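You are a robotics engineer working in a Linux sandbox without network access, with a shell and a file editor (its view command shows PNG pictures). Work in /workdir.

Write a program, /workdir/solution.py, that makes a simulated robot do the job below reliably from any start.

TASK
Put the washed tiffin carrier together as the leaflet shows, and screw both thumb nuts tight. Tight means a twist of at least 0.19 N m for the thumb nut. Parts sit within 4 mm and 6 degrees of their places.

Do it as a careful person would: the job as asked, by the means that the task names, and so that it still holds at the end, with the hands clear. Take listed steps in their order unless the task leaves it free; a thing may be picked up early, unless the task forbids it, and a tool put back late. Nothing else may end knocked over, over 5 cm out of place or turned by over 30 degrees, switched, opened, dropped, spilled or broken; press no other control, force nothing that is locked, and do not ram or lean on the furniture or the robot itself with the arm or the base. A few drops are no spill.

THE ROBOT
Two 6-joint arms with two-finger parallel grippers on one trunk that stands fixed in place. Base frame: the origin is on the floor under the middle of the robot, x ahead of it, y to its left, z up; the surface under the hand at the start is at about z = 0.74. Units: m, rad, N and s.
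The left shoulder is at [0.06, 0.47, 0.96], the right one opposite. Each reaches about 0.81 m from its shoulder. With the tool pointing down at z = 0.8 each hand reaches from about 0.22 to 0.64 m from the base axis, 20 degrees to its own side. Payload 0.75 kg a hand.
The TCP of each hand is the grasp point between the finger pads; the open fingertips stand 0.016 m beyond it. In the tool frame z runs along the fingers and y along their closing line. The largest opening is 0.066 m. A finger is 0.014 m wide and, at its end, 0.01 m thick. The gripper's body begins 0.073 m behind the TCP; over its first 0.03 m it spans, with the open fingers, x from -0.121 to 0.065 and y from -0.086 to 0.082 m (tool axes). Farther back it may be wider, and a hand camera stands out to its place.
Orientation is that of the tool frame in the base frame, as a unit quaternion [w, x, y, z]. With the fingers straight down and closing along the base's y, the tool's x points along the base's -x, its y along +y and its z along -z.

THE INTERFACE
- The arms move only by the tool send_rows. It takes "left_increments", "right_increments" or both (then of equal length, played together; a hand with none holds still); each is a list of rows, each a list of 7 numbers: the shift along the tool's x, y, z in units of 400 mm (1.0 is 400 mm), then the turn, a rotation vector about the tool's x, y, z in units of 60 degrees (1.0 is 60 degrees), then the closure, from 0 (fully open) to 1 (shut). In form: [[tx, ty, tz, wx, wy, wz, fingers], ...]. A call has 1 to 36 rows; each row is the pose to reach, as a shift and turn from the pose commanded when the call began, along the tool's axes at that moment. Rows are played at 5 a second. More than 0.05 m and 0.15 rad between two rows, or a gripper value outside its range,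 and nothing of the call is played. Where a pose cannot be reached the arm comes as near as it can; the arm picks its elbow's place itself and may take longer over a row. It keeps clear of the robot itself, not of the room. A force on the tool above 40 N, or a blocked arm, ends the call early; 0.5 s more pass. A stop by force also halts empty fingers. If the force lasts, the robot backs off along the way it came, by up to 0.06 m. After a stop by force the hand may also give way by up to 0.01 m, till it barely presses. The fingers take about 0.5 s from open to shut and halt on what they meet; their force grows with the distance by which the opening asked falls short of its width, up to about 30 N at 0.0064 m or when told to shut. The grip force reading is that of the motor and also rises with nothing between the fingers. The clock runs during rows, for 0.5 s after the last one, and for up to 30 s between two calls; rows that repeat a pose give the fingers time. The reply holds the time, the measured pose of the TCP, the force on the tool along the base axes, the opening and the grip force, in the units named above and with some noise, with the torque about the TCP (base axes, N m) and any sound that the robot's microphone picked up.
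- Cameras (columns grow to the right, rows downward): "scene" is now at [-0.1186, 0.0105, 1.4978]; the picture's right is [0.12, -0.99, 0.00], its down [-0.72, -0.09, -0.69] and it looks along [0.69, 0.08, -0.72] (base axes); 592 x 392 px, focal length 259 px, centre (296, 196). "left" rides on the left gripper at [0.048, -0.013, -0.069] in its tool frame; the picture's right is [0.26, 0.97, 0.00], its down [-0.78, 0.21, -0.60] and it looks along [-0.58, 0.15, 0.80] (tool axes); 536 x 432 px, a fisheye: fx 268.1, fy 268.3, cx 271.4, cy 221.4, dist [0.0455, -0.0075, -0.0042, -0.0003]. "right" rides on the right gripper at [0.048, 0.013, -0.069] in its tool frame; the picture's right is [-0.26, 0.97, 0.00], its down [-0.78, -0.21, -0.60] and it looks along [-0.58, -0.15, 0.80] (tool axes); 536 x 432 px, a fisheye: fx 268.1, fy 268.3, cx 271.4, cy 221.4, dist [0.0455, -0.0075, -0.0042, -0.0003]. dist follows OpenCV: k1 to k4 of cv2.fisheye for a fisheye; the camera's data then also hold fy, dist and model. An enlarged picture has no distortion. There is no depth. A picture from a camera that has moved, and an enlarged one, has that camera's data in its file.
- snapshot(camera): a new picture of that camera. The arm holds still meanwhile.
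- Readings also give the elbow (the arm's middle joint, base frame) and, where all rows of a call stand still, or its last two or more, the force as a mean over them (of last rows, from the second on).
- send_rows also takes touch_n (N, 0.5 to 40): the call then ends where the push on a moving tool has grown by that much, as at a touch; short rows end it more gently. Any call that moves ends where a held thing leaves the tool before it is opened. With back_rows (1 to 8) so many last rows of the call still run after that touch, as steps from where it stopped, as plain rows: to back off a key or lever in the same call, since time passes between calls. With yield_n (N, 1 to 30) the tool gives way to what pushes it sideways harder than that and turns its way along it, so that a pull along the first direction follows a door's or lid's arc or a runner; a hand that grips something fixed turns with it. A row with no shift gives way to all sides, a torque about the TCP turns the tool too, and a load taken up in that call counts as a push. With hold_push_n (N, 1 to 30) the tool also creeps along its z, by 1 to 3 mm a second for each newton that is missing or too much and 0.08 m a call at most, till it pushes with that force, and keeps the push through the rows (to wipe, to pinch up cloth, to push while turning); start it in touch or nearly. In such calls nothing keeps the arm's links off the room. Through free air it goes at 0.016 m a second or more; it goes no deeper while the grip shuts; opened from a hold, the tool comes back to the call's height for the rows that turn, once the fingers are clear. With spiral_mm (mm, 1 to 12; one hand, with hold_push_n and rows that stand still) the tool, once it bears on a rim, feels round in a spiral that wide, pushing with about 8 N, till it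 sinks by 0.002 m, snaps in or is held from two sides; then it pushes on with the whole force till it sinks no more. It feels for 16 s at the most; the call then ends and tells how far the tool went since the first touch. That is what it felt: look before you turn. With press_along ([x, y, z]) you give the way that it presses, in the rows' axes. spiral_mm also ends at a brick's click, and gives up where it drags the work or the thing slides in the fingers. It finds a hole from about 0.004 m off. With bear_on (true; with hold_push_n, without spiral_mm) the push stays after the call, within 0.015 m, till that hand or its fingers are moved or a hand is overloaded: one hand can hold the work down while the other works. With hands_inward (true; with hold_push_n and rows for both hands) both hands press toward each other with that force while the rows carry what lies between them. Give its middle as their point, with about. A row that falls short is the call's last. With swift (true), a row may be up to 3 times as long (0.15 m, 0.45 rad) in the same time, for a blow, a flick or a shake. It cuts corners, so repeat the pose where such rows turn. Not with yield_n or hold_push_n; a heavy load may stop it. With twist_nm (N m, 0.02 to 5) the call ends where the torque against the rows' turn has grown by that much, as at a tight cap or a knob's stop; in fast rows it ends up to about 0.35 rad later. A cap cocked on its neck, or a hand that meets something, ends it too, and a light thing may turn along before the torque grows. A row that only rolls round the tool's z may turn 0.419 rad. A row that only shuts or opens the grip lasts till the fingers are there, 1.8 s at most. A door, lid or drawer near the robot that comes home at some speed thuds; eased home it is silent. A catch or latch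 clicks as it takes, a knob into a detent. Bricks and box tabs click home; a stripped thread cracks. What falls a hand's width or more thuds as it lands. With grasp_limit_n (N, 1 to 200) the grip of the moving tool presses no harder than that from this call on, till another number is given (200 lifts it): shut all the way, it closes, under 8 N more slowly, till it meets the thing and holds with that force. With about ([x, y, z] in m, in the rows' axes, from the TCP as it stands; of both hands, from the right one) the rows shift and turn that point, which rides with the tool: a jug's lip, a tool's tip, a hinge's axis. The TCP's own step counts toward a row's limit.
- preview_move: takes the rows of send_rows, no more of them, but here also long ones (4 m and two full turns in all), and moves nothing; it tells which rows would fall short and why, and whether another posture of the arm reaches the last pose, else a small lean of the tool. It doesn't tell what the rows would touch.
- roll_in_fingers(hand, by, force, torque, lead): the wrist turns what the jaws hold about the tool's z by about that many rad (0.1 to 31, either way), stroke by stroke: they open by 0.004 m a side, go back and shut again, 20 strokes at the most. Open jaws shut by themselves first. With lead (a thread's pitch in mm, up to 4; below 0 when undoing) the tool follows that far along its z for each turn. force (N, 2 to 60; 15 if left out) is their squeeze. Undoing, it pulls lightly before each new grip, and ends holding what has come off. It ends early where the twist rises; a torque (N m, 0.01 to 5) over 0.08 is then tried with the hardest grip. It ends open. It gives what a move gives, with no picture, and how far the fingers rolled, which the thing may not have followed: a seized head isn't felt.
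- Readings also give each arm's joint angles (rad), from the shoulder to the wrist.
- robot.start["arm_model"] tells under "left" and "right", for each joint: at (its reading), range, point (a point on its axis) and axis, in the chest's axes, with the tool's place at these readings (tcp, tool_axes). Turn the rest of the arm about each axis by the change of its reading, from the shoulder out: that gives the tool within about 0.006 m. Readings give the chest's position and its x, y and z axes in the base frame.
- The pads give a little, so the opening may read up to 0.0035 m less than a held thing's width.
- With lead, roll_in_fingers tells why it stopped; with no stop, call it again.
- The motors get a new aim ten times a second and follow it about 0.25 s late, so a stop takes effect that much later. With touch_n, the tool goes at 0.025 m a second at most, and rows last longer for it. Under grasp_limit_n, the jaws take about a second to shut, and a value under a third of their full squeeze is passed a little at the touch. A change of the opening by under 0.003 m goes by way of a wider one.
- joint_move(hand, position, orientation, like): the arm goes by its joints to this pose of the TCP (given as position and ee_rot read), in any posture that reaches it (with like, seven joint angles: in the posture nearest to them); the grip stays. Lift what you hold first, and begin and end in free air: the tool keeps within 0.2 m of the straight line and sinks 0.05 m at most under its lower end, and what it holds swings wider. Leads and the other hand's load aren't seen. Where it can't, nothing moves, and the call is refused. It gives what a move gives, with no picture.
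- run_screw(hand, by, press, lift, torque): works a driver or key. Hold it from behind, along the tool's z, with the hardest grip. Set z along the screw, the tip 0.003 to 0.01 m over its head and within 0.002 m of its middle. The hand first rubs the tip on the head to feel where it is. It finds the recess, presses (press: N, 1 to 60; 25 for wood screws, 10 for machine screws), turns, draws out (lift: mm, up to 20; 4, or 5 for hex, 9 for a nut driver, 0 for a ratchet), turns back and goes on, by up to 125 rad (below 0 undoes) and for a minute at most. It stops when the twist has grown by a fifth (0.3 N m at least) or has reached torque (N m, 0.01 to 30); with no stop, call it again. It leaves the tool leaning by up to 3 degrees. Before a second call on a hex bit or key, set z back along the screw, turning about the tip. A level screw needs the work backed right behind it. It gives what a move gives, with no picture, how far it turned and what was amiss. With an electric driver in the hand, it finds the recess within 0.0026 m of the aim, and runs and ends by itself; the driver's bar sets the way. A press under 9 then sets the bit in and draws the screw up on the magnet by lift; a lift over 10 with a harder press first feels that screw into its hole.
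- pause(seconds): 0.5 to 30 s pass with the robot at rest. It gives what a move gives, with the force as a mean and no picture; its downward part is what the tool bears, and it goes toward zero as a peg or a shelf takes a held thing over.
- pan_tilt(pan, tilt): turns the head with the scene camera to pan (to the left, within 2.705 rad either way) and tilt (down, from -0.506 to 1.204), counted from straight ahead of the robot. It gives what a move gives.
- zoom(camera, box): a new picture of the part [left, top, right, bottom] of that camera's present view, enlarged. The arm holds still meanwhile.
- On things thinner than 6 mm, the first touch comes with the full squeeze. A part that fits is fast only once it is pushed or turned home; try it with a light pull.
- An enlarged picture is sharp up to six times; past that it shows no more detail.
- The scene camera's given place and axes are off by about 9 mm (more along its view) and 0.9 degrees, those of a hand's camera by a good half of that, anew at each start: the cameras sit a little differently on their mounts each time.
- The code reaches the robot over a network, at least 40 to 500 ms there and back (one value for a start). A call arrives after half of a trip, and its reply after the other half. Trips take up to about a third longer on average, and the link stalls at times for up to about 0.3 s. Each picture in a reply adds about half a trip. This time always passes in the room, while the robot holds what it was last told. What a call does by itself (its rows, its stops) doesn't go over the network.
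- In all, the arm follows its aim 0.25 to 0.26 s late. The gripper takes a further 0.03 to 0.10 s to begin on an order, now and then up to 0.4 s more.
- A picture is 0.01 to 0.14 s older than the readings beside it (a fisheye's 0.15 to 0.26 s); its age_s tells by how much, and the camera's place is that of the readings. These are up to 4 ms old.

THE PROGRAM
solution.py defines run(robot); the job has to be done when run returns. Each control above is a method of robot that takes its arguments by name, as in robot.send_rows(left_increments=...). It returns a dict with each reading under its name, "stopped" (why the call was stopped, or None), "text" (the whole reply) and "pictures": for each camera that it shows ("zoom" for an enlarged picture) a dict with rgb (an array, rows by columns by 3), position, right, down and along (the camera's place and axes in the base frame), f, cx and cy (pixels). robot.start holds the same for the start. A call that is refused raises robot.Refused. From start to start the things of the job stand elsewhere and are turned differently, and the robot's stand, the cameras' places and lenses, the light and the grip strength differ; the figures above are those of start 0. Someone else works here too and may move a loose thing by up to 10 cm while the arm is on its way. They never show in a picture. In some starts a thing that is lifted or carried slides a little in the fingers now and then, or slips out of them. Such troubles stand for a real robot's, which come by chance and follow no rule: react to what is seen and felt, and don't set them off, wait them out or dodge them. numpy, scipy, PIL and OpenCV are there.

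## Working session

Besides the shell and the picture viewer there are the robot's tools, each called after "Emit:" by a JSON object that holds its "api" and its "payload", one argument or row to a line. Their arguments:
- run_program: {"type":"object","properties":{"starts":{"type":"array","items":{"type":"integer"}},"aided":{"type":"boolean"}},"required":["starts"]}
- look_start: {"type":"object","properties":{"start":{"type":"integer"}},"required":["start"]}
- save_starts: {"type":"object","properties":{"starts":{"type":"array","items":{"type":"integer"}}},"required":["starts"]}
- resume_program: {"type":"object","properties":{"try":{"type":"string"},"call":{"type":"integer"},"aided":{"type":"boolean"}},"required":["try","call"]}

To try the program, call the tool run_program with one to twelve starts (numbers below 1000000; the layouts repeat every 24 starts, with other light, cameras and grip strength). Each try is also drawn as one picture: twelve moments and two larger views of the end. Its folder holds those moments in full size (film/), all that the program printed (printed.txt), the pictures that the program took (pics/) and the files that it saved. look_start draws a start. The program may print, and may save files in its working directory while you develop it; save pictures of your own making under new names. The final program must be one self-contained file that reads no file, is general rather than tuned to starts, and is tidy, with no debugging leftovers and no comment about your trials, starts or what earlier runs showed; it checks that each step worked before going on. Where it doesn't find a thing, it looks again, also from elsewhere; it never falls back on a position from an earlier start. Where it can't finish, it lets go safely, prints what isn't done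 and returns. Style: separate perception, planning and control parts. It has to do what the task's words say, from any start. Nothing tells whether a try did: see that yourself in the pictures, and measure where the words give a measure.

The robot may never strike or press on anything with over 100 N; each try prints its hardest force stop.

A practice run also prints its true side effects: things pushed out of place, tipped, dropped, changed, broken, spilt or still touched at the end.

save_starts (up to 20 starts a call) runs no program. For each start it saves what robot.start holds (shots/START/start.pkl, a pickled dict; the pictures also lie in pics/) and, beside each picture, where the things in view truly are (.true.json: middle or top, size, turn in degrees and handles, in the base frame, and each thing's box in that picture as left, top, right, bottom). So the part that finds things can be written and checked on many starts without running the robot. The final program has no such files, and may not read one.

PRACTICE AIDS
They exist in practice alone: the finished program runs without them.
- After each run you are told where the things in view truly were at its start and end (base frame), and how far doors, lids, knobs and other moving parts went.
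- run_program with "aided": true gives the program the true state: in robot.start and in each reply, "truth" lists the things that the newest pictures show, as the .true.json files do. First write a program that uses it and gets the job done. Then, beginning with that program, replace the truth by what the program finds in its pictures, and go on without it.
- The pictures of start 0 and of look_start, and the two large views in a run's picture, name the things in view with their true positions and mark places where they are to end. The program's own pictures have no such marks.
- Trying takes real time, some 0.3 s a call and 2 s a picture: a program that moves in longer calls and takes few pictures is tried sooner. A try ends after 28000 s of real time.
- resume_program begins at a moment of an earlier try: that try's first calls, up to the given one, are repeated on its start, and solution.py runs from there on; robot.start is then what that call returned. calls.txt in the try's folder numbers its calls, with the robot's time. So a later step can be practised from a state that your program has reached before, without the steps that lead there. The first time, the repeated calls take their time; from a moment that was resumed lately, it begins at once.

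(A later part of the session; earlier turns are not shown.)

```bash
cd /workdir; cat dev/p9_job.py
```

```text
from p8_planner import *  #DEV
from contextlib import suppress
from itertools import islice

# ======================================================================================
# Control 2: the steps of the job. Each one checks its result and raises Trouble if it failed.
# ======================================================================================

LOOSE = 34 * MM         # the fingers' opening between two strokes on a nut
SNUG = 22.5 * MM        # the opening asked for while the nut still runs freely
SWEEP = np.pi / 7       # how far they may roll to either side and keep clear of the handle
RUN_DOWN = 170.5 * MM   # a nut that has come below this height is still just clear of the handle
TIGHT = 0.26            # N m beyond the wrist's friction, which leaves a margin over the twist asked for
AMPLE = 0.42            # N m at which the turning stops even if the fingers still hold
ATTEMPTS = 15


class Strokes:
    """The to and fro of the fingers in one turn of a nut, as wide as the handle and the wrist's range allow.

    A step is the share of the sweep to roll to, the number of its stroke, and the opening.
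    """

    def __init__(self, arm):
        self.arm, self.start = arm, arm.command
        low, high = np.clip(arm.linkage.range[5] + (0.05, -0.05) - arm.joints[5], -SWEEP, SWEEP)
        self.count = int(np.ceil(1.99 * np.pi / max(high - low, 0.2)))
        self.middle, self.share = (low + high) / 2, 0.0

    def play(self, steps):
        """Plays the steps, following the thread down, and returns the twist that is read at their end."""
        shares, numbers, openings = np.transpose(steps)
        advances = (numbers + (openings < LOOSE) * (shares + 1) / 2) / self.count * THREAD_PITCH
        rolls = self.middle + shares * np.pi / self.count
        self.arm.play(self.start @ pose(np.outer(advances, EZ), rot(np.outer(rolls, EZ))), 1 - openings / WIDEST)
        self.share = shares[-1]
        return self.arm.twist

    def stroke(self, number, opening, end=1):
        """The fingers open, go back, shut on the nut and turn it to this share of their sweep."""
        start = 1 if number else self.share
        going_back = [(share, number, LOOSE) for share in (start, 0.35, -0.35, -1, -1) if share <= start]
        return going_back + [(share, number, opening) for share in (-1, -1 / 3, 1 / 3, 1, end) if share <= end]

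    def whole_turn(self):
        self.play([step for number in range(self.count) for step in self.stroke(number, SNUG)])
        self.let_go(self.count)

    def let_go(self, number):
        self.play([(share * self.share, number, LOOSE) for share in (1, 0.5, 0, 0)])

    def friction(self):
        """The twist that is read as the open fingers roll forward."""
        return np.mean([self.play([(share, 0, LOOSE) for share in shares])
                        for shares in ((-0.5, -1, -0.5, -0.5), (0, 0), (0.5, 0.5), (0.9, 0.9))])

    def hard_stroke(self, number, friction):
        """One stroke in thirds, which ends early at ample twist; returns the twists."""
        twists = []
        for steps in (self.stroke(number, 0, -1 / 3), [(1 / 3, number, 0)] * 2, [(1, number, 0)] * 2):
            if max(twists, default=0) < AMPLE:
                twists.append(self.play(steps) - friction)
        return twists


class Job:
    def __init__(self, robot):
        self.link, self.scene = Link(robot), Scene()
        DEV.LINK[0], DEV.JOB[0] = self.link, self  #DEV
        self.arms = [Arm(self.link, name) for name in ("left", "right")]
        self.eyes, self.planner = Eyes(self.link, self.scene, self.arms), Planner(self.scene, self.arms)
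        self.ready = False

    # ---------------------------------------------------------------- getting about

    def travel(self, arm, tool):
        arm.follow(self.planner.route(arm, arm.joints_for(tool)))

    def park(self, arm):
        if norm(arm.pose[:3, 3] - parking(arm)[:3, 3]) > 0.04:
            self.travel(arm, parking(arm))

    def release(self, arm):
        """Opens the fingers a little and draws them back, as far as the arm's reach allows."""
        arm.grip(min(arm.opening + 0.018, WIDEST), grasp_limit_n=200)
        arm.hold(None)
        path = arm.straight(arm.pose, backed_off(arm.pose))
        arm.follow(path[:max(1, np.cumprod(arm.linkage.room(path) > 0.1).sum())], speed=0.06)

    def lift(self, arm):
        arm.move(shifted(arm.pose, EZ * (LIFT if arm.held.kind is FRAME else clearing_lift(self.scene, arm.held.pose))))

    def withdraw(self):
        """Gets the hands out of whatever they were doing, empty and clear of everything."""
        for arm in self.arms:
            if arm.command is None:
                arm.fix_command()
            if arm.held and arm.opening < 0.7 * MM:
                arm.held.lose()
                arm.hold(None)
            if self.planner.gaps(arm, 0.02)(arm.joints) < 0.012:
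                self.lift(arm) if arm.held else self.release(arm)
        for arm in sorted(self.arms, key=lambda arm: arm.held is not None):
            if arm.held:
                self.check_scene()
                self.put_down(self.planner.transfer(arm.held, self.planner.stopovers(arm.held)))
            self.park(arm)

    def lower(self, arm):
        """Sets down what the hand holds right where it is, by feel."""
        arm.fix_command()
        drop = apply(arm.held.pose, arm.held.shape.skin)[:, 2].min() - TABLE_TOP
        with suppress(Trouble):
            arm.follow(arm.straight(arm.pose, shifted(arm.pose, -EZ * drop)), touch_n=6)
        arm.fix_command()
        self.release(arm)

    def give_up(self):
        """Lets go safely, and tells what is not done."""
        for arm in self.arms:
            with suppress(Trouble):
                if arm.held:
                    self.lower(arm)
        with suppress(Trouble):
            if self.ready:
                self.withdraw()
        for item in self.left_undone():
            print("Not done:", item)

    # ---------------------------------------------------------------- looking round

    def get_ready(self):
        """Parks the arms, learns where their cameras sit, and finds the board and the leaflet."""
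        for arm in self.arms:
            arm.fix_command()
            self.eyes.find_mount(arm)
            raised = pose(np.r_[arm.reading[:2, 3], parking(arm)[2, 3]], DOWN)
            arm.follow(arm.joints_for(np.array([raised, parking(arm)])))
        for pan in (0.0, 0.15, -0.15):
            self.eyes.face_table(pan)
            self.ready = self.eyes.find_furniture(self.eyes.overview()) > 0.4
            if self.ready:
                return
        raise Trouble("the board and the leaflet were not found")

    def check_scene(self):
        """Finds anew the stack, and all that the head can see of the loose parts."""
        scene, overview, held = self.scene, self.eyes.overview(), [arm.held for arm in self.arms]
        if scene.tins[0].seated:
            self.eyes.find_stack(overview)
        for part in scene.sequence() if scene.frame.pose is not None else ():
            if not (part.seated or part.seat is None or part in held) and (part.pose is None or scene.over_frame(part.pose)):
                self.eyes.find_on_frame(part)
            if not part.seated and part.kind is not NUT:
                break
        stack = [part for part in scene.sequence() if part.pose is not None and part not in held and scene.over_frame(part.pose)]
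        loose = [part for part in scene.parts if part not in held + stack + [scene.frame] * bool(stack)]
        self.eyes.search(overview, [part for part in loose if part.pose is None or in_sight(overview, part, scene.solids(part))],
                         scene.work_area())
        DEV.show(overview, [scene.board] + scene.solids(scene.trunk), [scene.trunk], 'survey')  #DEV

    def survey(self):
        """Finds the parts, with the hands' cameras where the head fails, and reads the leaflet."""
        scene, eyes = self.scene, self.eyes
        missing = lambda: [part for part in scene.parts if part.pose is None]
        self.check_scene()
        for arm in self.arms:
            for lookout in lookouts(arm)[:2] if not arm.error.postures else ():
                self.look_from(arm, lookout, missing())
            self.park(arm)
        for poses in zip(*map(lookouts, self.arms)):
            for arm, lookout in zip(self.arms, poses):
                if missing():
                    self.look_from(arm, lookout, missing())
                    self.park(arm)
        for nut in scene.nuts:
            if nut.pose is not None and not nut.seated and (tilt_of(nut.pose) > 0 or scene.on_rim(nut)):
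                self.look_closely(nut)
        if scene.lid.seat is None and all(tin.pose is not None for tin in scene.tins):
            self.read_leaflet()
        if scene.lid.seat is None or scene.frame.pose is None:
            raise Trouble("the frame and the tins were not all found")

    def look_from(self, arm, lookout, parts):
        try:
            self.travel(arm, lookout)
        except Trouble:
            if arm.command is None:
                raise
            return
        self.eyes.observe([arm])
        if parts:
            self.eyes.search(self.eyes.hand_view(arm), parts, self.scene.work_area())

    def look_closely(self, nut):
        """Makes sure how a nut lies that seems tipped over or may be propped on the board's rim."""
        arm, tool = self.planner.viewpoint(nut)
        self.travel(arm, tool)
        self.eyes.examine(arm, nut)
        self.park(arm)

    def read_leaflet(self):
        scene, eyes = self.scene, self.eyes
        order = stacking_order(eyes.close_up([scene.leaflet]), scene.leaflet, scene.tins)
        for arm in self.arms:
            if order is None:
                self.look_from(arm, lookouts(arm)[0], [])
                order = stacking_order(eyes.close_up([scene.leaflet], eyes.hand_view(arm)), scene.leaflet, scene.tins)
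                self.park(arm)
        if order is None:
            raise Trouble("the order of the tins could not be read from the leaflet")
        scene.set_order(order)

    # ---------------------------------------------------------------- moving parts

    def place_frame(self):
        """Stands the frame where both hands can work on it."""
        frame = self.scene.frame
        for station in islice(self.planner.stations(), 0, 60, 6):
            self.make_room(station)
            step = difference(station, frame.pose)
            if norm(step[:3]) < 0.01 and norm(step[3:]) < 5 * DEG:
                return
            if self.planner.try_transfer(frame, station[None]):
                self.bring(frame, lambda: station[None])
                return self.make_room(frame.pose)
        raise Trouble("there is no place for the frame that both hands reach")

    def make_room(self, station):
        """Puts aside the small parts that would be hard to get at beside a stack on this station."""
        with self.scene.foreseen(station, self.scene.nuts[0]):
            self.planner.share_rods()
        for part in [*self.scene.nuts, self.scene.handle]:
            if part.pose is not None and len(places := self.planner.waiting_places(part, station)):
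                DEV.log('===== aside', part.name); DEV.checkpoint(self)  #DEV
                self.bring(part, lambda: places)

    def bring(self, part, goals, seats=False):
        """Brings the part to one of the poses that goals() gives, with new grips on the way if need be."""
        for _ in range(4):
            self.take(part, lambda: self.planner.transfer(part, goals(), seats))
            transfer = self.planner.transfer(part, goals(), seats)
            self.put_on(transfer) if transfer.seats else self.put_down(transfer)
            self.planner.failed.pop()
            if transfer.seats or np.abs(goals() - transfer.goal).max((1, 2)).min() < 1e-6:
                self.planner.failed.clear()
                return
        raise Trouble(f"no good grip on the {part.name} came about")

    def approach(self, part, plan):
        """Brings the open hand before the part; the plan is made anew if the part lies otherwise than thought."""
        for _ in range(4):
            transfer, thought = plan(), part.pose
            arm, hover = transfer.arm, lambda: backed_off(part.pose @ transfer.grasp)
            self.park(self.planner.other(arm))
            arm.grip(transfer.opening)
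            self.travel(arm, hover())
            if not self.eyes.examine(arm, part):
                raise Trouble(f"the {part.name} is not where it was")
            if part.kind.round and part.pose[:3, 2] @ thought[:3, 2] > np.cos(12 * DEG):
                part.pose = pose(part.pose[:3, 3], rot(cross(thought[:3, 2], part.pose[:3, 2])) @ thought[:3, :3])
            change = difference(part.pose, thought)
            if norm(change[:3]) < 0.02 and norm(change[3:]) < 12 * DEG:
                if norm(change[:3]) > 0.006:
                    arm.move(hover())
                    self.eyes.observe([arm], [part])
                return transfer
        raise Trouble(f"the {part.name} was not seen for certain")

    def take(self, part, plan):
        transfer = self.approach(part, plan)
        arm, tool = transfer.arm, part.pose @ transfer.grasp
        self.planner.failed.append((arm, transfer.grasp))
        arm.move(backed_off(tool, 0.035), tool)
        DEV.log('at grasp', DEV.fmt(difference(arm.pose, tool)))  #DEV
        arm.grip(0)
        DEV.log('gripped', arm.opening, self.link.readings[arm.name + '_finger_force'], DEV.fmt(difference(arm.pose, tool)))  #DEV
        arm.hold(part)
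        if arm.opening < 0.7 * MM:
            raise Trouble(f"the fingers missed the {part.name}")
        self.lift(arm)
        fit = self.eyes.observe([arm], [part], head=True)[0]
        DEV.log('in hand', arm.opening, DEV.fmt(difference(arm.in_hand, inverse(transfer.grasp)))); DEV.truth(part.name, near=part.pose)  #DEV
        if fit < GOOD_FIT - 0.1:
            raise Trouble(f"the {part.name} did not come with the hand")

    def put_down(self, transfer):
        arm, part = transfer.arm, transfer.arm.held
        tool = lambda height: shifted(transfer.goal, EZ * height) @ inverse(arm.in_hand)
        self.travel(arm, tool(LIFT))
        self.eyes.observe([arm], [part], head=True)
        arm.move(tool(0.015), tool(-0.002), speed=0.04)
        self.release(arm)
        part.pose = transfer.goal
        fit = self.eyes.observe([arm], [part], head=True)[0]
        DEV.log('put down', '%.2f' % fit, DEV.fmt(difference(part.pose, transfer.goal))); DEV.truth(part.name, near=part.pose)  #DEV
        if fit < GOOD_FIT:
            raise Trouble(f"the {part.name} did not stay where it was put")

    def put_on(self, transfer):
        """Threads the part on to the rods, or lays it between them, while the other hand's camera watches."""
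        arm, part, scene, frame = transfer.arm, transfer.arm.held, self.scene, self.scene.frame
        seat, watcher = inverse(frame.pose) @ transfer.goal, self.planner.other(arm)
        tool = lambda height: frame.pose @ shifted(seat, EZ * height) @ inverse(arm.in_hand)
        holes = np.outer((1, -1), EX * ROD_X * (not part.kind.round)) + EZ * LUG_LOW * (part.kind is TIN)
        mouth = 0.012 if part.kind is LID else ROD_TOP - seat[2, 3] - holes[0, 2]       # where the holes meet the rods
        entered = max(mouth - 0.01, -0.001)

        def look():
            """How far the holes are off sideways, and how high over its seat the part is."""
            fits = self.eyes.observe([arm, watcher], [part, frame], head=True)
            off = apply(inverse(frame.pose @ seat) @ part.pose, holes) - holes
            DEV.log('look', DEV.fmt(difference(inverse(frame.pose @ seat) @ part.pose, pose())), 'miss %.1f' % (np.linalg.norm(off[:, :2], axis=1).max() * 1000), 'mouth %.0f' % (mouth * 1000), np.round(fits, 2))  #DEV
            if fits[0] < GOOD_FIT - 0.1 or fits[1] < GOOD_FIT:
                raise Trouble(f"the {part.name} or the frame is not where it should be")
            return np.linalg.norm(off[:, :2], axis=1).max(), off[:, 2].max()

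        self.travel(arm, tool(clearing_lift(scene, transfer.goal)))
        self.travel(watcher, self.planner.watching_pose(watcher, apply(frame.pose @ seat, holes + EZ * mouth)))
        look()
        for _ in range(8):
            arm.move(tool(mouth + 0.02), tool(mouth + 0.007), speed=0.04)
            if look()[0] > 2.5 * MM:
                continue
            arm.move(tool(mouth + 0.003), tool(entered), speed=0.03)
            DEV.log('peck', DEV.fmt(difference(inverse(frame.pose @ seat) @ part.pose, pose())))  #DEV
            if part.kind is NUT and scene.off_seat(part)[0][2] > mouth - 3 * MM:
                arm.feel_for_hole()
                DEV.log('spiral', self.link.readings.get(f'the {arm.name} tool went since the first touch'))  #DEV
            if look()[1] < mouth - 4 * MM:
                break
        else:
            raise Trouble(f"the {part.name} did not go on to the rods")
        if entered > 0:
            arm.move(tool(-0.004), speed=0.05)
        self.release(arm)
        part.pose = frame.pose @ seat
        look()
        DEV.truth(part.name, near=part.pose); DEV.truth('frame')  #DEV
        part.seated = scene.sits_right(part)
        if not part.seated:
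            raise Trouble(f"the {part.name} does not sit right")

    # ---------------------------------------------------------------- screwing

    def see_stack(self, arms, nut):
        fits = self.eyes.observe(arms, [nut, self.scene.handle], head=True)
        DEV.log('stack', np.round(fits, 2), 'nut z %.1f' % ((inverse(self.scene.frame.pose) @ nut.pose)[2, 3] * 1000)); DEV.truth('nut', near=nut.pose); DEV.truth('frame')  #DEV
        if min(fits) < GOOD_FIT - 0.1:
            raise Trouble("the carrier or its nut is not where it was")

    def reach_nut(self, arm, nut, lean=0.0, watchers=()):
        """Sets the open fingers round a nut that sits on its rod."""
        tool = lambda: self.planner.nut_tool(nut, lean)
        if norm(difference(tool(), arm.pose)[:3]) > 0.012:
            arm.grip(LOOSE + 6 * MM)
            self.travel(arm, backed_off(tool(), OVER_NUT))
            self.see_stack([arm, *watchers], nut)
            arm.move(backed_off(tool(), 0.025), tool(), speed=0.04)
        for _ in range(3):
            self.see_stack([arm, *watchers], nut)
            step = difference(tool(), arm.pose)
            DEV.log('at nut', DEV.fmt(-step))  #DEV
            if norm(step[:3]) < 1.5 * MM and norm(step[3:]) < 2 * DEG:
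                return
            arm.move(tool(), speed=0.02)
            if norm(step[:3]) < 4 * MM:
                return

    def run_down(self, nut):
        """Screws the nut down till it is close over the handle; any farther it would lever the handle up."""
        arm = self.planner.arm_for(nut)
        watcher = self.planner.other(arm)
        self.travel(watcher, self.planner.watching_pose(watcher, nut.pose[None, :3, 3]))
        while nut.seat[2, 3] > RUN_DOWN:
            self.reach_nut(arm, nut, watchers=[watcher])
            Strokes(arm).whole_turn()
            nut.seat[2, 3] -= THREAD_PITCH
        self.release(arm)
        self.see_stack([arm, watcher], nut)
        if self.scene.off_seat(nut)[0][2] > 2.5 * MM:
            nut.seat[2, 3] = min(nut.seat[2, 3] + self.scene.off_seat(nut)[0][2], THREAD_START)
            raise Trouble("the nut has not gone down its rod")

    def tighten(self, nut, other):
        """Turns the nut till the fingers can give no more, while the other hand steadies the carrier by the other nut."""
        arm, steadier = self.planner.arm_for(nut), self.planner.arm_for(other)
        self.travel(arm, backed_off(self.planner.nut_tool(nut), OVER_NUT))
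        self.reach_nut(steadier, other, STEADY_LEAN)
        steadier.grip(0, grasp_limit_n=8)
        twists = []
        for _ in range(8):
            self.reach_nut(arm, nut)
            strokes = Strokes(arm)
            friction = strokes.friction()
            for number in range(strokes.count):
                twists.append(strokes.hard_stroke(number, friction))
                DEV.log('stroke', number, 'of', strokes.count, 'friction %.2f' % friction, np.round(twists[-1], 2)); DEV.truth('nut', near=nut.pose)  #DEV
                if done := max(twists[-1]) >= AMPLE or sum(max(stroke) > 0.6 * TIGHT for stroke in twists) == 3:
                    break
            strokes.let_go(number + 1)
            nut.seat[2, 3] = max(nut.seat[2, 3] - THREAD_PITCH, THREAD_END)
            if done:
                break
        self.release(arm)
        self.release(steadier)
        self.see_stack([arm, steadier], nut)
        twist = np.sort(np.concatenate(twists))[-2:].mean()
        if twist < TIGHT or self.scene.off_seat(nut)[0][2] > 2.5 * MM:
            raise Trouble("the nut did not come tight on the handle")
        nut.twist = twist

    # ---------------------------------------------------------------- the whole

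    def assemble(self):
        """Takes the steps that are still open, in the leaflet's order."""
        scene = self.scene
        if not scene.tins[0].seated:
            DEV.log('===== frame'); DEV.checkpoint(self)  #DEV
            self.place_frame()
        for part in scene.sequence():
            if part.pose is None:
                raise Trouble(f"a {part.name} was not found")
            if not part.seated:
                DEV.log('=====', part.name); DEV.checkpoint(self)  #DEV
                if part.kind is NUT:
                    self.planner.share_rods()
                self.bring(part, lambda: seat_poses(scene, part), seats=True)
            if part.kind is NUT and part.seat[2, 3] > RUN_DOWN:
                self.run_down(part)
        for nut, other in (scene.nuts[::-1], scene.nuts):
            if not nut.twist:
                DEV.log('===== tighten'); DEV.checkpoint(self)  #DEV
                self.tighten(nut, other)

    def left_undone(self):
        return ([f"a {part.name} is not in its place" for part in self.scene.parts if part.kind is not FRAME and not part.seated] +
                ["a nut is not tight" for nut in self.scene.nuts if not nut.twist])


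def run(robot):
    robot = DEV.Recorder(robot)  #DEV
    work(Job(robot))


def work(job):
    """Looks, does what is still to do and looks again, till all is done or the attempts are used up."""
    for _ in range(ATTEMPTS):
        try:
            job.withdraw() if job.ready else job.get_ready()
            job.survey()
            if not job.left_undone():
                return
            job.assemble()
        except Trouble as trouble:
            print("Trouble:", trouble)
            DEV.log('TROUBLE', trouble); DEV.troubled()  #DEV
    job.give_up()
```

```bash
cd /workdir; cat dev/p8_planner.py
```

```text
from p7_eyes import *  #DEV
from collections import namedtuple
from scipy.sparse.csgraph import dijkstra

# ======================================================================================
# Planning: how to hold each part, where the frame should stand, and which way the arms go.
# ======================================================================================

DOWN = np.diag([-1.0, 1.0, -1.0])       # the fingers straight down
BACK_OFF, LIFT = 0.065, 0.04            # from where the hand comes to a part, and how far it first lifts it
OVER_NUT = 0.04                         # from where it comes to a nut on its rod
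STEADY_LEAN = 35 * DEG                  # of the hand that steadies the carrier by one nut
RISKY = 4.0                             # what a pose costs that leaves the arm or the hand hardly any room
Grasps = namedtuple("Grasps", "poses openings costs")
Transfer = namedtuple("Transfer", "arm grasp opening goal seats cost")


def pinches(contact, closing, leans, opening, cost=0.0, rolls=(0,), beyond=6 * MM, way=-EZ):
    """Grasps that come this way to one spot, which lies beyond the TCP.

    They lean about the closing line and roll about the line across it.
    """
    found = []
    for lean in np.array(leans) * DEG:
        for roll in np.array(rolls) * DEG:
            rolled = rot(cross(way, closing) * roll)
            along = rolled @ rot(closing * lean) @ way
            for sign in (1, -1):
                place = pose(contact - beyond * along, axes_from(sign * rolled @ closing, along))
                found.append((place, opening, cost + 0.8 * min(lean ** 2, 0.7) + roll ** 2))
    return found


@lru_cache(None)
def grasps_for(kind):
    """The tool's poses in the part's frame, without those in which the open hand would touch the part."""
    leans, around = (0, 12, -12, 24, -24, 36, -36, 48, -48, 58, -58), np.arange(0, 180, 15) * DEG
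    if kind is TIN:
        sets = [pinches(side * 59 * MM * heading(turn) + mm(0, 0, z), heading(turn), some, 28 * MM, cost + 0.8 * np.cos(turn) ** 2)
                for z, some, cost in ((37, leans[:7], 0), (43, leans[7:9], 0.6))
                for turn in np.arange(30, 151, 15) * DEG for side in (1, -1)]
    elif kind is LID:
        sets = [pinches(mm(0, 0, 24.5), heading(turn), leans, 46 * MM) for turn in around[::2]]
    elif kind is NUT:
        sets = [pinches(EZ * (NUT_MIDDLE + rise), heading(turn), np.unique(np.outer(some, (1, -1))), 44 * MM, 200 * rise,
                        beyond=NUT_GRIP - NUT_MIDDLE)
                for rise, some in ((0, (0, 15, 30, 45, 56, 67, 90, 120)), (3.5 * MM, (40, 56))) for turn in around[::2]]
    elif kind is HANDLE:
        sets = [pinches(EZ * BAR_Z, EY, leans[:7], 38 * MM, rolls=(0, 15, -15, 30, -30, 45, -45))]
        sets += [pinches(mm(x * end, 4 * side, z), closing, range(-45, 46, 15), 20 * MM, 0.4, beyond=8 * MM, way=-side * EY)
                 for x, z, closing in ((35.3, 25, EX), (35.3, 38, EX), (60, 1.5, EZ)) for end in (1, -1) for side in (1, -1)]
    else:
        sets = [pinches(mm(end * 74.1, 0, 157), EX, leans, 32 * MM) for end in (1, -1)]
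    usable = [(place, opening, cost) for place, opening, cost in sum(sets, [])
              if hand_shape(round(opening / MM), 0).distance(apply(inverse(place), kind.shape.skin)) > 1.5 * MM]
    return Grasps(*map(np.array, zip(*usable)))


def backed_off(tool, distance=BACK_OFF):
    return tool @ pose(-EZ * distance)


def seat_poses(scene, part):
    """The poses, all equally good, in which the part sits in its place."""
    turns = np.arange(0, 360, 180 if part.kind in (TIN, HANDLE) else 15) * DEG
    return scene.frame.pose @ part.seat @ about_z(turns)


def clearing_lift(scene, place):
    """How far a part in this place is lifted before it is carried off; in the frame that is above the rods."""
    below_top = scene.frame.pose[2, 3] + ROD_TOP - place[2, 3]
    return below_top + 14 * MM if scene.over_frame(place) and below_top > -4 * MM else LIFT


def nut_grasp(side, height, lean=0.0):
    """The tool on a nut on its rod, in the frame's axes: its camera toward the handle, its wrist leaning away."""
    along = rot(EY * side * lean) @ -EZ
    contact = np.array([side * ROD_X, 0, height + NUT_GRIP - 6 * MM - 3 * MM * np.sin(lean)])
    return pose(contact - 6 * MM * along, axes_from(side * EY, along))


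def parking(arm):
    return pose((0.33, 0.62 * arm.side, 1.03), DOWN)


def lookouts(arm):
    """Poses high over the table, from which the hand's camera sees what the head does not."""
    return [pose((x, arm.side * y, 1.02), rot(EZ * arm.side * turn * DEG) @ DOWN)
            for x, y, turn in ((0.33, 0.3, -30), (0.36, 0.14, -80), (0.3, 0.12, -140), (0.3, 0.3, -140),
                               (0.4, 0.15, 0), (0.4, 0.3, 70), (0.45, 0.25, -50))]


class Obstacles:
    """Tells how much room things have among the given solids and over the table."""

    def __init__(self, scene, solids):
        self.scene = scene
        self.clouds = [apply(solid.pose, solid.shape.skin) for solid in solids]
        self.boxes = np.array([(cloud.min(0), cloud.max(0)) for cloud in self.clouds])

    def gap(self, things, enough=0.03, table=True):
        least = enough
        for thing in things:
            skin = apply(thing.pose, thing.shape.skin)
            low, high = skin.min(0) - enough, skin.max(0) + enough
            if table and low[2] < TABLE_TOP + BOARD_SIZE[2]:
                least = min(least, self.scene.headroom(skin))
            for k in np.flatnonzero((self.boxes[:, 0] < high).all(1) & (self.boxes[:, 1] > low).all(1)):
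                near = self.clouds[k][((self.clouds[k] > low) & (self.clouds[k] < high)).all(1)]
                least = min(least, thing.shape.distance(apply(inverse(thing.pose), near)))
            if least < 0:
                break
        return least


def reach_costs(arm, tools):
    """What it costs to bring the tool to each pose: more near the arm's limits, and infinite beyond them."""
    room = arm.linkage.room(arm.linkage.joints(tools))
    hopeful = (room > -0.3) & (tools[..., 2, 2] < -0.25)
    room[~hopeful] = -1
    if hopeful.any():
        room[hopeful] = arm.linkage.room(arm.joints_for(tools[hopeful]))
    return np.where(room > 0.04, 4 * np.maximum(0.6 - room, 0) ** 2 + RISKY * (room < 0.12), np.inf)


class Planner:
    def __init__(self, scene, arms):
        self.scene, self.arms = scene, arms
        self.failed = []        # arms and grasps with which the part now at hand did not get to its place

    def other(self, arm):
        return self.arms[arm is self.arms[0]]

    def arm_for(self, nut):
        """The arm on whose side the nut's rod stands."""
        return self.arms[int(nut.seat[0, 3] * self.scene.frame.pose[1, 0] < 0)]

    def nut_tool(self, nut, lean=0.0):
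        return self.scene.frame.pose @ nut_grasp(np.sign(nut.seat[0, 3]), nut.seat[2, 3], lean)

    def gaps(self, arm, enough):
        """A function that tells how much room the arm and its load have in a posture."""
        obstacles = Obstacles(self.scene, self.scene.solids(arm.held) + self.other(arm).solids())

        def gap(q):
            things = arm.solids(q)
            return obstacles.gap(things + ([Node(things[0].pose @ arm.in_hand, arm.held.shape)] if arm.held else []), enough)
        return gap

    def route(self, arm, goal):
        """Postures that lead from the present one to the goal posture, clear of everything."""
        for margin in (0.02, 0.008):
            if arm.linkage.room(goal) > 0 and (path := self._route(arm, goal, margin)) is not None:
                return path
        raise Trouble(f"there is no clear way for the {arm.name} arm")

    def _route(self, arm, goal, margin):
        start, gap = arm.joints, self.gaps(arm, margin)
        stops = [start, goal]
        for q in (start, goal, (start + goal) / 2):
            tool = arm.linkage.tool(q)
            inward = -heading(q[0])
            stops += [arm.linkage.joints(shifted(tool, EZ * up + inward * back))
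                      for up in (0.04, 0.08, 0.13, 0.19, 0.26) for back in (0, 0.05, 0.12)]
        stops = np.array(stops[:2] + [q for q in stops[2:] if arm.linkage.room(q) > 0.08 and gap(q) > 0.95 * margin])
        tools = arm.linkage.tool(stops)
        lengths = (np.linalg.norm(tools[:, None, :3, 3] - tools[:, :3, 3], axis=-1) +
                   0.08 * np.abs(stops[:, None] - stops).max(-1) + 0.02)
        end_gaps, cleared = np.array([gap(start), gap(goal)]), set()

        def is_clear(a, b):
            shares = np.linspace(0, 1, int(lengths[a, b] / 0.012) + 2)[1:-1]
            for share in np.random.default_rng(0).permutation(shares):
                q = stops[a] + share * (stops[b] - stops[a])
                from_ends = np.linalg.norm(arm.linkage.tool(q)[:3, 3] - tools[:2, :3, 3], axis=1)
                if gap(q) < min(0.95 * margin, *(end_gaps - 2 * MM + 0.12 * from_ends)):
                    return False
            return True

        while True:
            distance, previous = dijkstra(lengths, indices=0, return_predecessors=True)
            if np.isinf(distance[1]) or end_gaps[1] < 0:
                return None
            chain = [1]
            while chain[0]:
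                chain.insert(0, previous[chain[0]])
            for leg in set(zip(chain, chain[1:])) - cleared:
                if not is_clear(*leg):
                    lengths[leg] = lengths[leg[::-1]] = np.inf
                    break
                cleared.add(leg)
            else:
                return stops[chain[1:]]

    def watching_pose(self, arm, targets):
        """A pose on the idle hand's own side from which its camera sees the targets, which lie near the rods' tops."""
        middle, poses, eyes, costs = targets.mean(0), [], [], []
        for bearing, rise, distance, dip in grid(np.arange(20, 161, 10) * DEG, np.array([10, 20, 30]) * DEG, (0.23, 0.27, 0.31),
                                                 np.array([40, 50, 60, 70]) * DEG, 0, 0)[:, :4]:
            outward = heading(arm.side * bearing)
            eyes.append(middle + distance * (outward * np.cos(rise) + EZ * np.sin(rise)))
            rotation = axes_from(cross(outward, EZ), -EZ * np.cos(dip) - outward * np.sin(dip))
            poses.append(pose(eyes[-1] - rotation @ arm.mount[:3, 3], rotation))
            off_axis = np.arccos(unit(rotation @ (-0.25, 0, 1)) @ unit(middle - eyes[-1]))
            costs.append(8 * off_axis ** 2 + 3 * distance + rise + 0.6 * abs(outward @ self.scene.frame.pose[:3, 0]))
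        screens = self.scene.solids(self.scene.frame, *self.scene.nuts, self.other(arm).held) + self.other(arm).solids()
        probes = (targets[:, None] + 8 * MM * np.r_[np.eye(3)[:2], -np.eye(3)[:2]]).reshape(-1, 3)
        costs = costs + reach_costs(arm, np.array(poses))
        for k in np.flatnonzero(np.isfinite(costs)):
            costs[k] += 3 * hidden_by(screens, eyes[k], probes).mean()
        obstacles = Obstacles(self.scene, self.scene.solids() + self.other(arm).solids())
        for k in np.argsort(costs)[:np.isfinite(costs).sum()]:
            if obstacles.gap(arm.solids(arm.joints_for(poses[k])), 0.05) > 0.045:
                print('   watch', k, costs[k].round(2), (eyes[k] - middle).round(2))  #DEV
                return poses[k]
        raise Trouble(f"the {arm.name} hand finds no place to watch from")

    def viewpoint(self, nut):
        """The arm, and the pose for its tool, to have a close look at a loose nut."""
        grasps, obstacles = grasps_for(NUT), Obstacles(self.scene, self.scene.solids())
        tools = backed_off(pose(nut.pose[:3, 3]) @ grasps.poses, BACK_OFF + 0.02)
        costs = np.array([reach_costs(arm, tools) + grasps.costs for arm in self.arms])
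        for k in np.argsort(costs, None)[:np.isfinite(costs).sum()]:
            arm, tool = self.arms[k // len(tools)], tools[k % len(tools)]
            if obstacles.gap(arm.solids(arm.joints_for(tool))) > 0.02:
                return arm, tool
        raise Trouble("no hand can get near the nut")

    def stopovers(self, part, solids=None):
        """Poses in which the part can be put down, with room for a hand round it: for either arm and for both."""
        spots = spots_between((0.2, -0.4), (0.56, 0.4), 0.02)
        margins = self.scene.board_margin(spots)
        beside = np.minimum(-margins, self.scene.table_margin(spots)) > part.shape.radius + 0.01
        spots = spots[(margins > min(part.shape.radius + 0.005, 0.045)) | beside]
        spots[:, 2] = self.scene.level(spots)
        cloud = np.concatenate([apply(solid.pose, solid.shape.skin[::3]) for solid in solids or self.scene.solids(part)])
        keep_off = min(part.shape.radius, 0.065) + np.clip(cloud[:, 2] - TABLE_TOP - 0.04, 0, 0.06)
        room = np.array([(np.linalg.norm(cloud[:, :2] - spot[:2], axis=1) - keep_off).min() for spot in spots])
        reaches = [np.linalg.norm(spots[:, :2] - arm.linkage.shoulder[:2], axis=1) for arm in self.arms]
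        chosen = np.zeros((0, 3))
        for reach in [np.max(reaches, 0), *reaches] * 3:
            free = (room > -0.015) & (np.linalg.norm(spots[:, None] - chosen, axis=-1) > 0.06).all(1)
            if free.any():
                chosen = np.r_[chosen, spots[free][[np.argmin((np.maximum(reach - 0.48, 0) - np.minimum(room, 0.05))[free])]]]
        return shifted(part.kind.stances(30 * DEG, True), chosen[:, None]).reshape(-1, 4, 4)

    def seating_cost(self, part):
        transfer = self.try_transfer(part, seat_poses(self.scene, part), seats=True, most_stops=0)
        return transfer.cost if transfer else np.inf

    def share_rods(self):
        """Gives the loose nuts the free rods to which they are most easily brought."""
        nuts, rods = self.scene.nuts, pose([(side * ROD_X, 0, THREAD_START) for side in (1, -1)])

        def cost(nut, rod):
            if nut.seated or nut.pose is None:
                return 100 * (nut.seated and nut.seat[0, 3] != rod[0, 3])
            nut.seat = rod
            return min(self.seating_cost(nut), 4 + tilt_of(nut.pose) + norm((self.scene.frame.pose @ rod - nut.pose)[:2, 3]))

        for nut, rod in zip(nuts, min(rods, rods[::-1], key=lambda order: sum(map(cost, nuts, order)))):
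            if not nut.seated:
                nut.seat = rod

    def waiting_places(self, part, station):
        """Where the part had better wait, if it would be hard to get at beside a stack on that station."""
        scene, present = self.scene, [Node(solid.pose, solid.shape) for solid in self.scene.solids(part)]
        with scene.foreseen(station, part):
            if (as_it_lies := self.seating_cost(part)) < 1.1:
                return []
            places, costs = self.stopovers(part, present + scene.solids(part)), []
            places, alike = places[places[:, 2, 2] > 0.9], 12 if part.kind.round else 1
            for part.pose in places[::alike]:
                costs += [self.seating_cost(part)] * alike
        places = places[np.less(costs, min(as_it_lies - 0.5, min(costs, default=0) + 0.3))]
        transfer = len(places) and self.try_transfer(part, places)
        return places if transfer and transfer.cost < as_it_lies else []

    def try_transfer(self, *arguments, **options):
        try:
            return self.transfer(*arguments, **options)
        except Trouble:
            return None

    def transfer(self, part, goals, seats=False, most_stops=2):
        """The first transfer on the cheapest way of the part to any of the goals, directly or by way of the table.

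        A part that is in a hand begins its way as it is held. Grasps that have failed on it are shunned.
        """
        grasps, holders = grasps_for(part.kind), [arm for arm in self.arms if arm.held is part]
        for arm in holders:
            held = (inverse(arm.in_hand), arm.opening + 0.018, 0.0)
            grasps = Grasps(*(np.concatenate([[one], others]) for one, others in zip(held, grasps)))
        obstacles = Obstacles(self.scene, self.scene.solids(part))
        places = np.concatenate([[part.pose], goals, self.stopovers(part) if most_stops else goals[:0]])
        lifts = np.array([clearing_lift(self.scene, place) if part.kind is not FRAME else LIFT for place in places])
        tools, ends = places[:, None] @ grasps.poses, slice(1, 1 + len(goals))
        costs = np.full((2,) + tools.shape[:2], np.inf)
        costs[:, :ends.stop] = self._hold_costs(tools[:ends.stop], lifts[:ends.stop]) + grasps.costs / 2
        tested, found = np.zeros(costs.shape, bool), []
        if seats and part.kind is NUT:
            costs[:, ends] += 0.3 * np.linalg.norm(rotvec(tools[ends] @ inverse(self.nut_tool(part))), axis=-1)
        for arm, grasp in self.failed:
            costs[self.arms.index(arm), 0] += 0.7 * (np.abs(grasps.poses - grasp).max((1, 2)) < 0.3)
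        for arm in holders:
            hold = self.arms.index(arm), 0, 0
            costs[:, 0], costs[hold], tested[hold] = np.inf, 0.0, True
        for stops in range(most_stops + 1):
            if stops == 1:
                lying = 0.3 * (places[ends.stop:, 2:3, 2] < 0.9)
                costs[:, ends.stop:] = self._hold_costs(tools[ends.stop:], lifts[ends.stop:]) + grasps.costs / 2 + lying
            for _ in range(600):
                legs = cheapest_legs(costs, len(goals), stops)
                holds = [(arm, place, grasp) for arm, grasp, *both in legs for place in both]
                doubtful = [hold for hold in holds if not tested[hold]]
                if not doubtful:
                    break
                arm, place, grasp = doubtful[0]
                alike = (np.abs(tools[..., :3, :] - tools[place, grasp, :3]).max((2, 3)) < 1e-6) & ~tested[arm]
                tested[arm] |= alike
                costs[arm, alike] += self._crowding(self.arms[arm], obstacles, Node(places[place], part.shape), tools[place, grasp],
                                                    grasps.openings[grasp], lifts[place], place > len(goals) * seats)
            if legs and not doubtful:
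                arm, grasp, _, place = legs[0]
                print('   plan', part.name, legs, [round(float(costs[hold]), 2) for hold in holds], tested.sum())  #DEV
                found.append(Transfer(self.arms[arm], grasps.poses[grasp], grasps.openings[grasp], places[place],
                                      seats and not stops, sum(costs[hold] for hold in holds)))
                if max(costs[hold] for hold in holds) < RISKY:
                    break
        if not found:
            raise Trouble(f"no hand can bring the {part.name} to its place")
        return min(found, key=lambda transfer: transfer.cost)

    def _hold_costs(self, tools, lifts):
        """By arm, place and grasp, as far as reach and the table allow."""
        lowest = (tools[..., 2, :3] @ hand_shape(40, 0).corners.T).min(-1) + tools[..., 2, 3]
        usable = lowest > self.scene.level(tools[..., :3, 3], -0.02) + 0.8 * MM
        raised = shifted(tools, lifts[:, None, None] * EZ)
        costs = np.full((2,) + usable.shape, np.inf)
        for table, arm in zip(costs, self.arms):
            table[usable] = np.max([reach_costs(arm, poses[usable]) for poses in (tools, raised, backed_off(tools))], 0)
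        return costs + 0.8 * (1 + tools[..., 2, 2])

    def _crowding(self, arm, obstacles, thing, tool, opening, lift, is_stopover):
        """What it costs that the hand comes near other things as it takes the thing there or leaves it."""
        tools = [backed_off(tool, share * BACK_OFF) for share in (0, 0.3, 0.6, 1)]
        tools += [shifted(tool, EZ * lift * share) for share in (0.25, 0.5, 0.75, 1)]
        if self.scene.headroom(apply(tool, arm.hand(opening).skin)) < 0.8 * MM:
            return np.inf
        gap = obstacles.gap(arm.solids(arm.joints_for(np.array(tools)), opening), 0.015, table=False)
        if is_stopover:
            gap = min(gap, obstacles.gap([thing], 0.015, table=False) - 5 * MM)
        return (0.015 - gap) * 60 + RISKY * (gap < 3 * MM) if gap > MM else np.inf

    def stations(self):
        """Poses for the frame, the best first, in which each arm can work at the rod on its side."""
        frame = self.scene.frame
        steps = grid(span(0.2, 0.008), span(0.3, 0.0125), 0, 0, 0, span(90 * DEG, 10 * DEG))
        places = nudged(upright(*frame.pose[:2, 3], TABLE_TOP + BOARD_SIZE[2], yaw_of(frame.pose)), steps)
        margins = np.min([self.scene.board_margin(places[:, :3] @ (x, 0, 0, 1)) for x in (ROD_X, -ROD_X)], 0)
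        usable = (margins > 0.025) & (np.abs(places[:, 1, 0]) > np.cos(25 * DEG)) & (np.abs(places[:, 1, 3]) < 0.15)
        steps, places, margins = steps[usable], places[usable], margins[usable]
        costs = (steps.any(1) * 0.5 + 1.5 * np.linalg.norm(steps[:, :2], axis=1) + 0.2 * np.abs(steps[:, 5]) +
                 1.5 * places[:, 0, 0] ** 2 + 10 * np.maximum(0.33 - places[:, 0, 3], 0) + 25 * np.maximum(0.07 - margins, 0))
        for arm in self.arms:
            facing = np.where(places[:, 1:2, :1] * arm.side > 0, places, places @ upright(0, 0, 0, np.pi))
            tools = [backed_off(nut_grasp(1, THREAD_START, lean), OVER_NUT) for lean in (0, STEADY_LEAN)]
            reach = reach_costs(arm, facing[:, None] @ tools).max(1)
            costs += reach + 5 * np.maximum(reach - 0.4, 0)
        for part in self.scene.parts:
            if part is not frame and part.pose is not None:
                crowding = 12 * (0.16 - np.linalg.norm(places[:, :2, 3] - part.pose[:2, 3], axis=1))
                costs += crowding.clip(0, 0.3 if part.kind is NUT else None)
        obstacles = Obstacles(self.scene, self.scene.solids(frame, *self.scene.nuts))
        for k in np.argsort(costs)[:np.isfinite(costs).sum()]:
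            if not steps[k].any() or obstacles.gap([Node(places[k], frame.shape)], table=False) > 0.012:
                print('   station', places[k][:2, 3].round(3), steps[k].round(3), costs[k].round(2))  #DEV
                yield places[k]


def cheapest_legs(costs, goals, stopovers):
    """Legs (arm, grasp, from, to) from place 0 to one of the next goals places, through so many of the rest."""
    number = np.arange(costs.shape[1])
    totals, stages = np.where(number == 0, 0.0, np.inf), []
    for allowed in [number > goals] * stopovers + [(number > 0) & (number <= goals)]:
        taken = costs + totals[:, None]
        brought = costs + taken.min(1, keepdims=True)
        totals = np.where(allowed, brought.min((0, 2)), np.inf)
        stages.append((taken, brought))
    legs, place = [], int(totals.argmin())
    for taken, brought in reversed(stages) if np.isfinite(totals[place]) else ():
        arm, grasp = divmod(int(brought[:, place].argmin()), costs.shape[2])
        end, place = place, int(taken[arm, :, grasp].argmin())
        legs.insert(0, (arm, grasp, place, end))
    return legs
```

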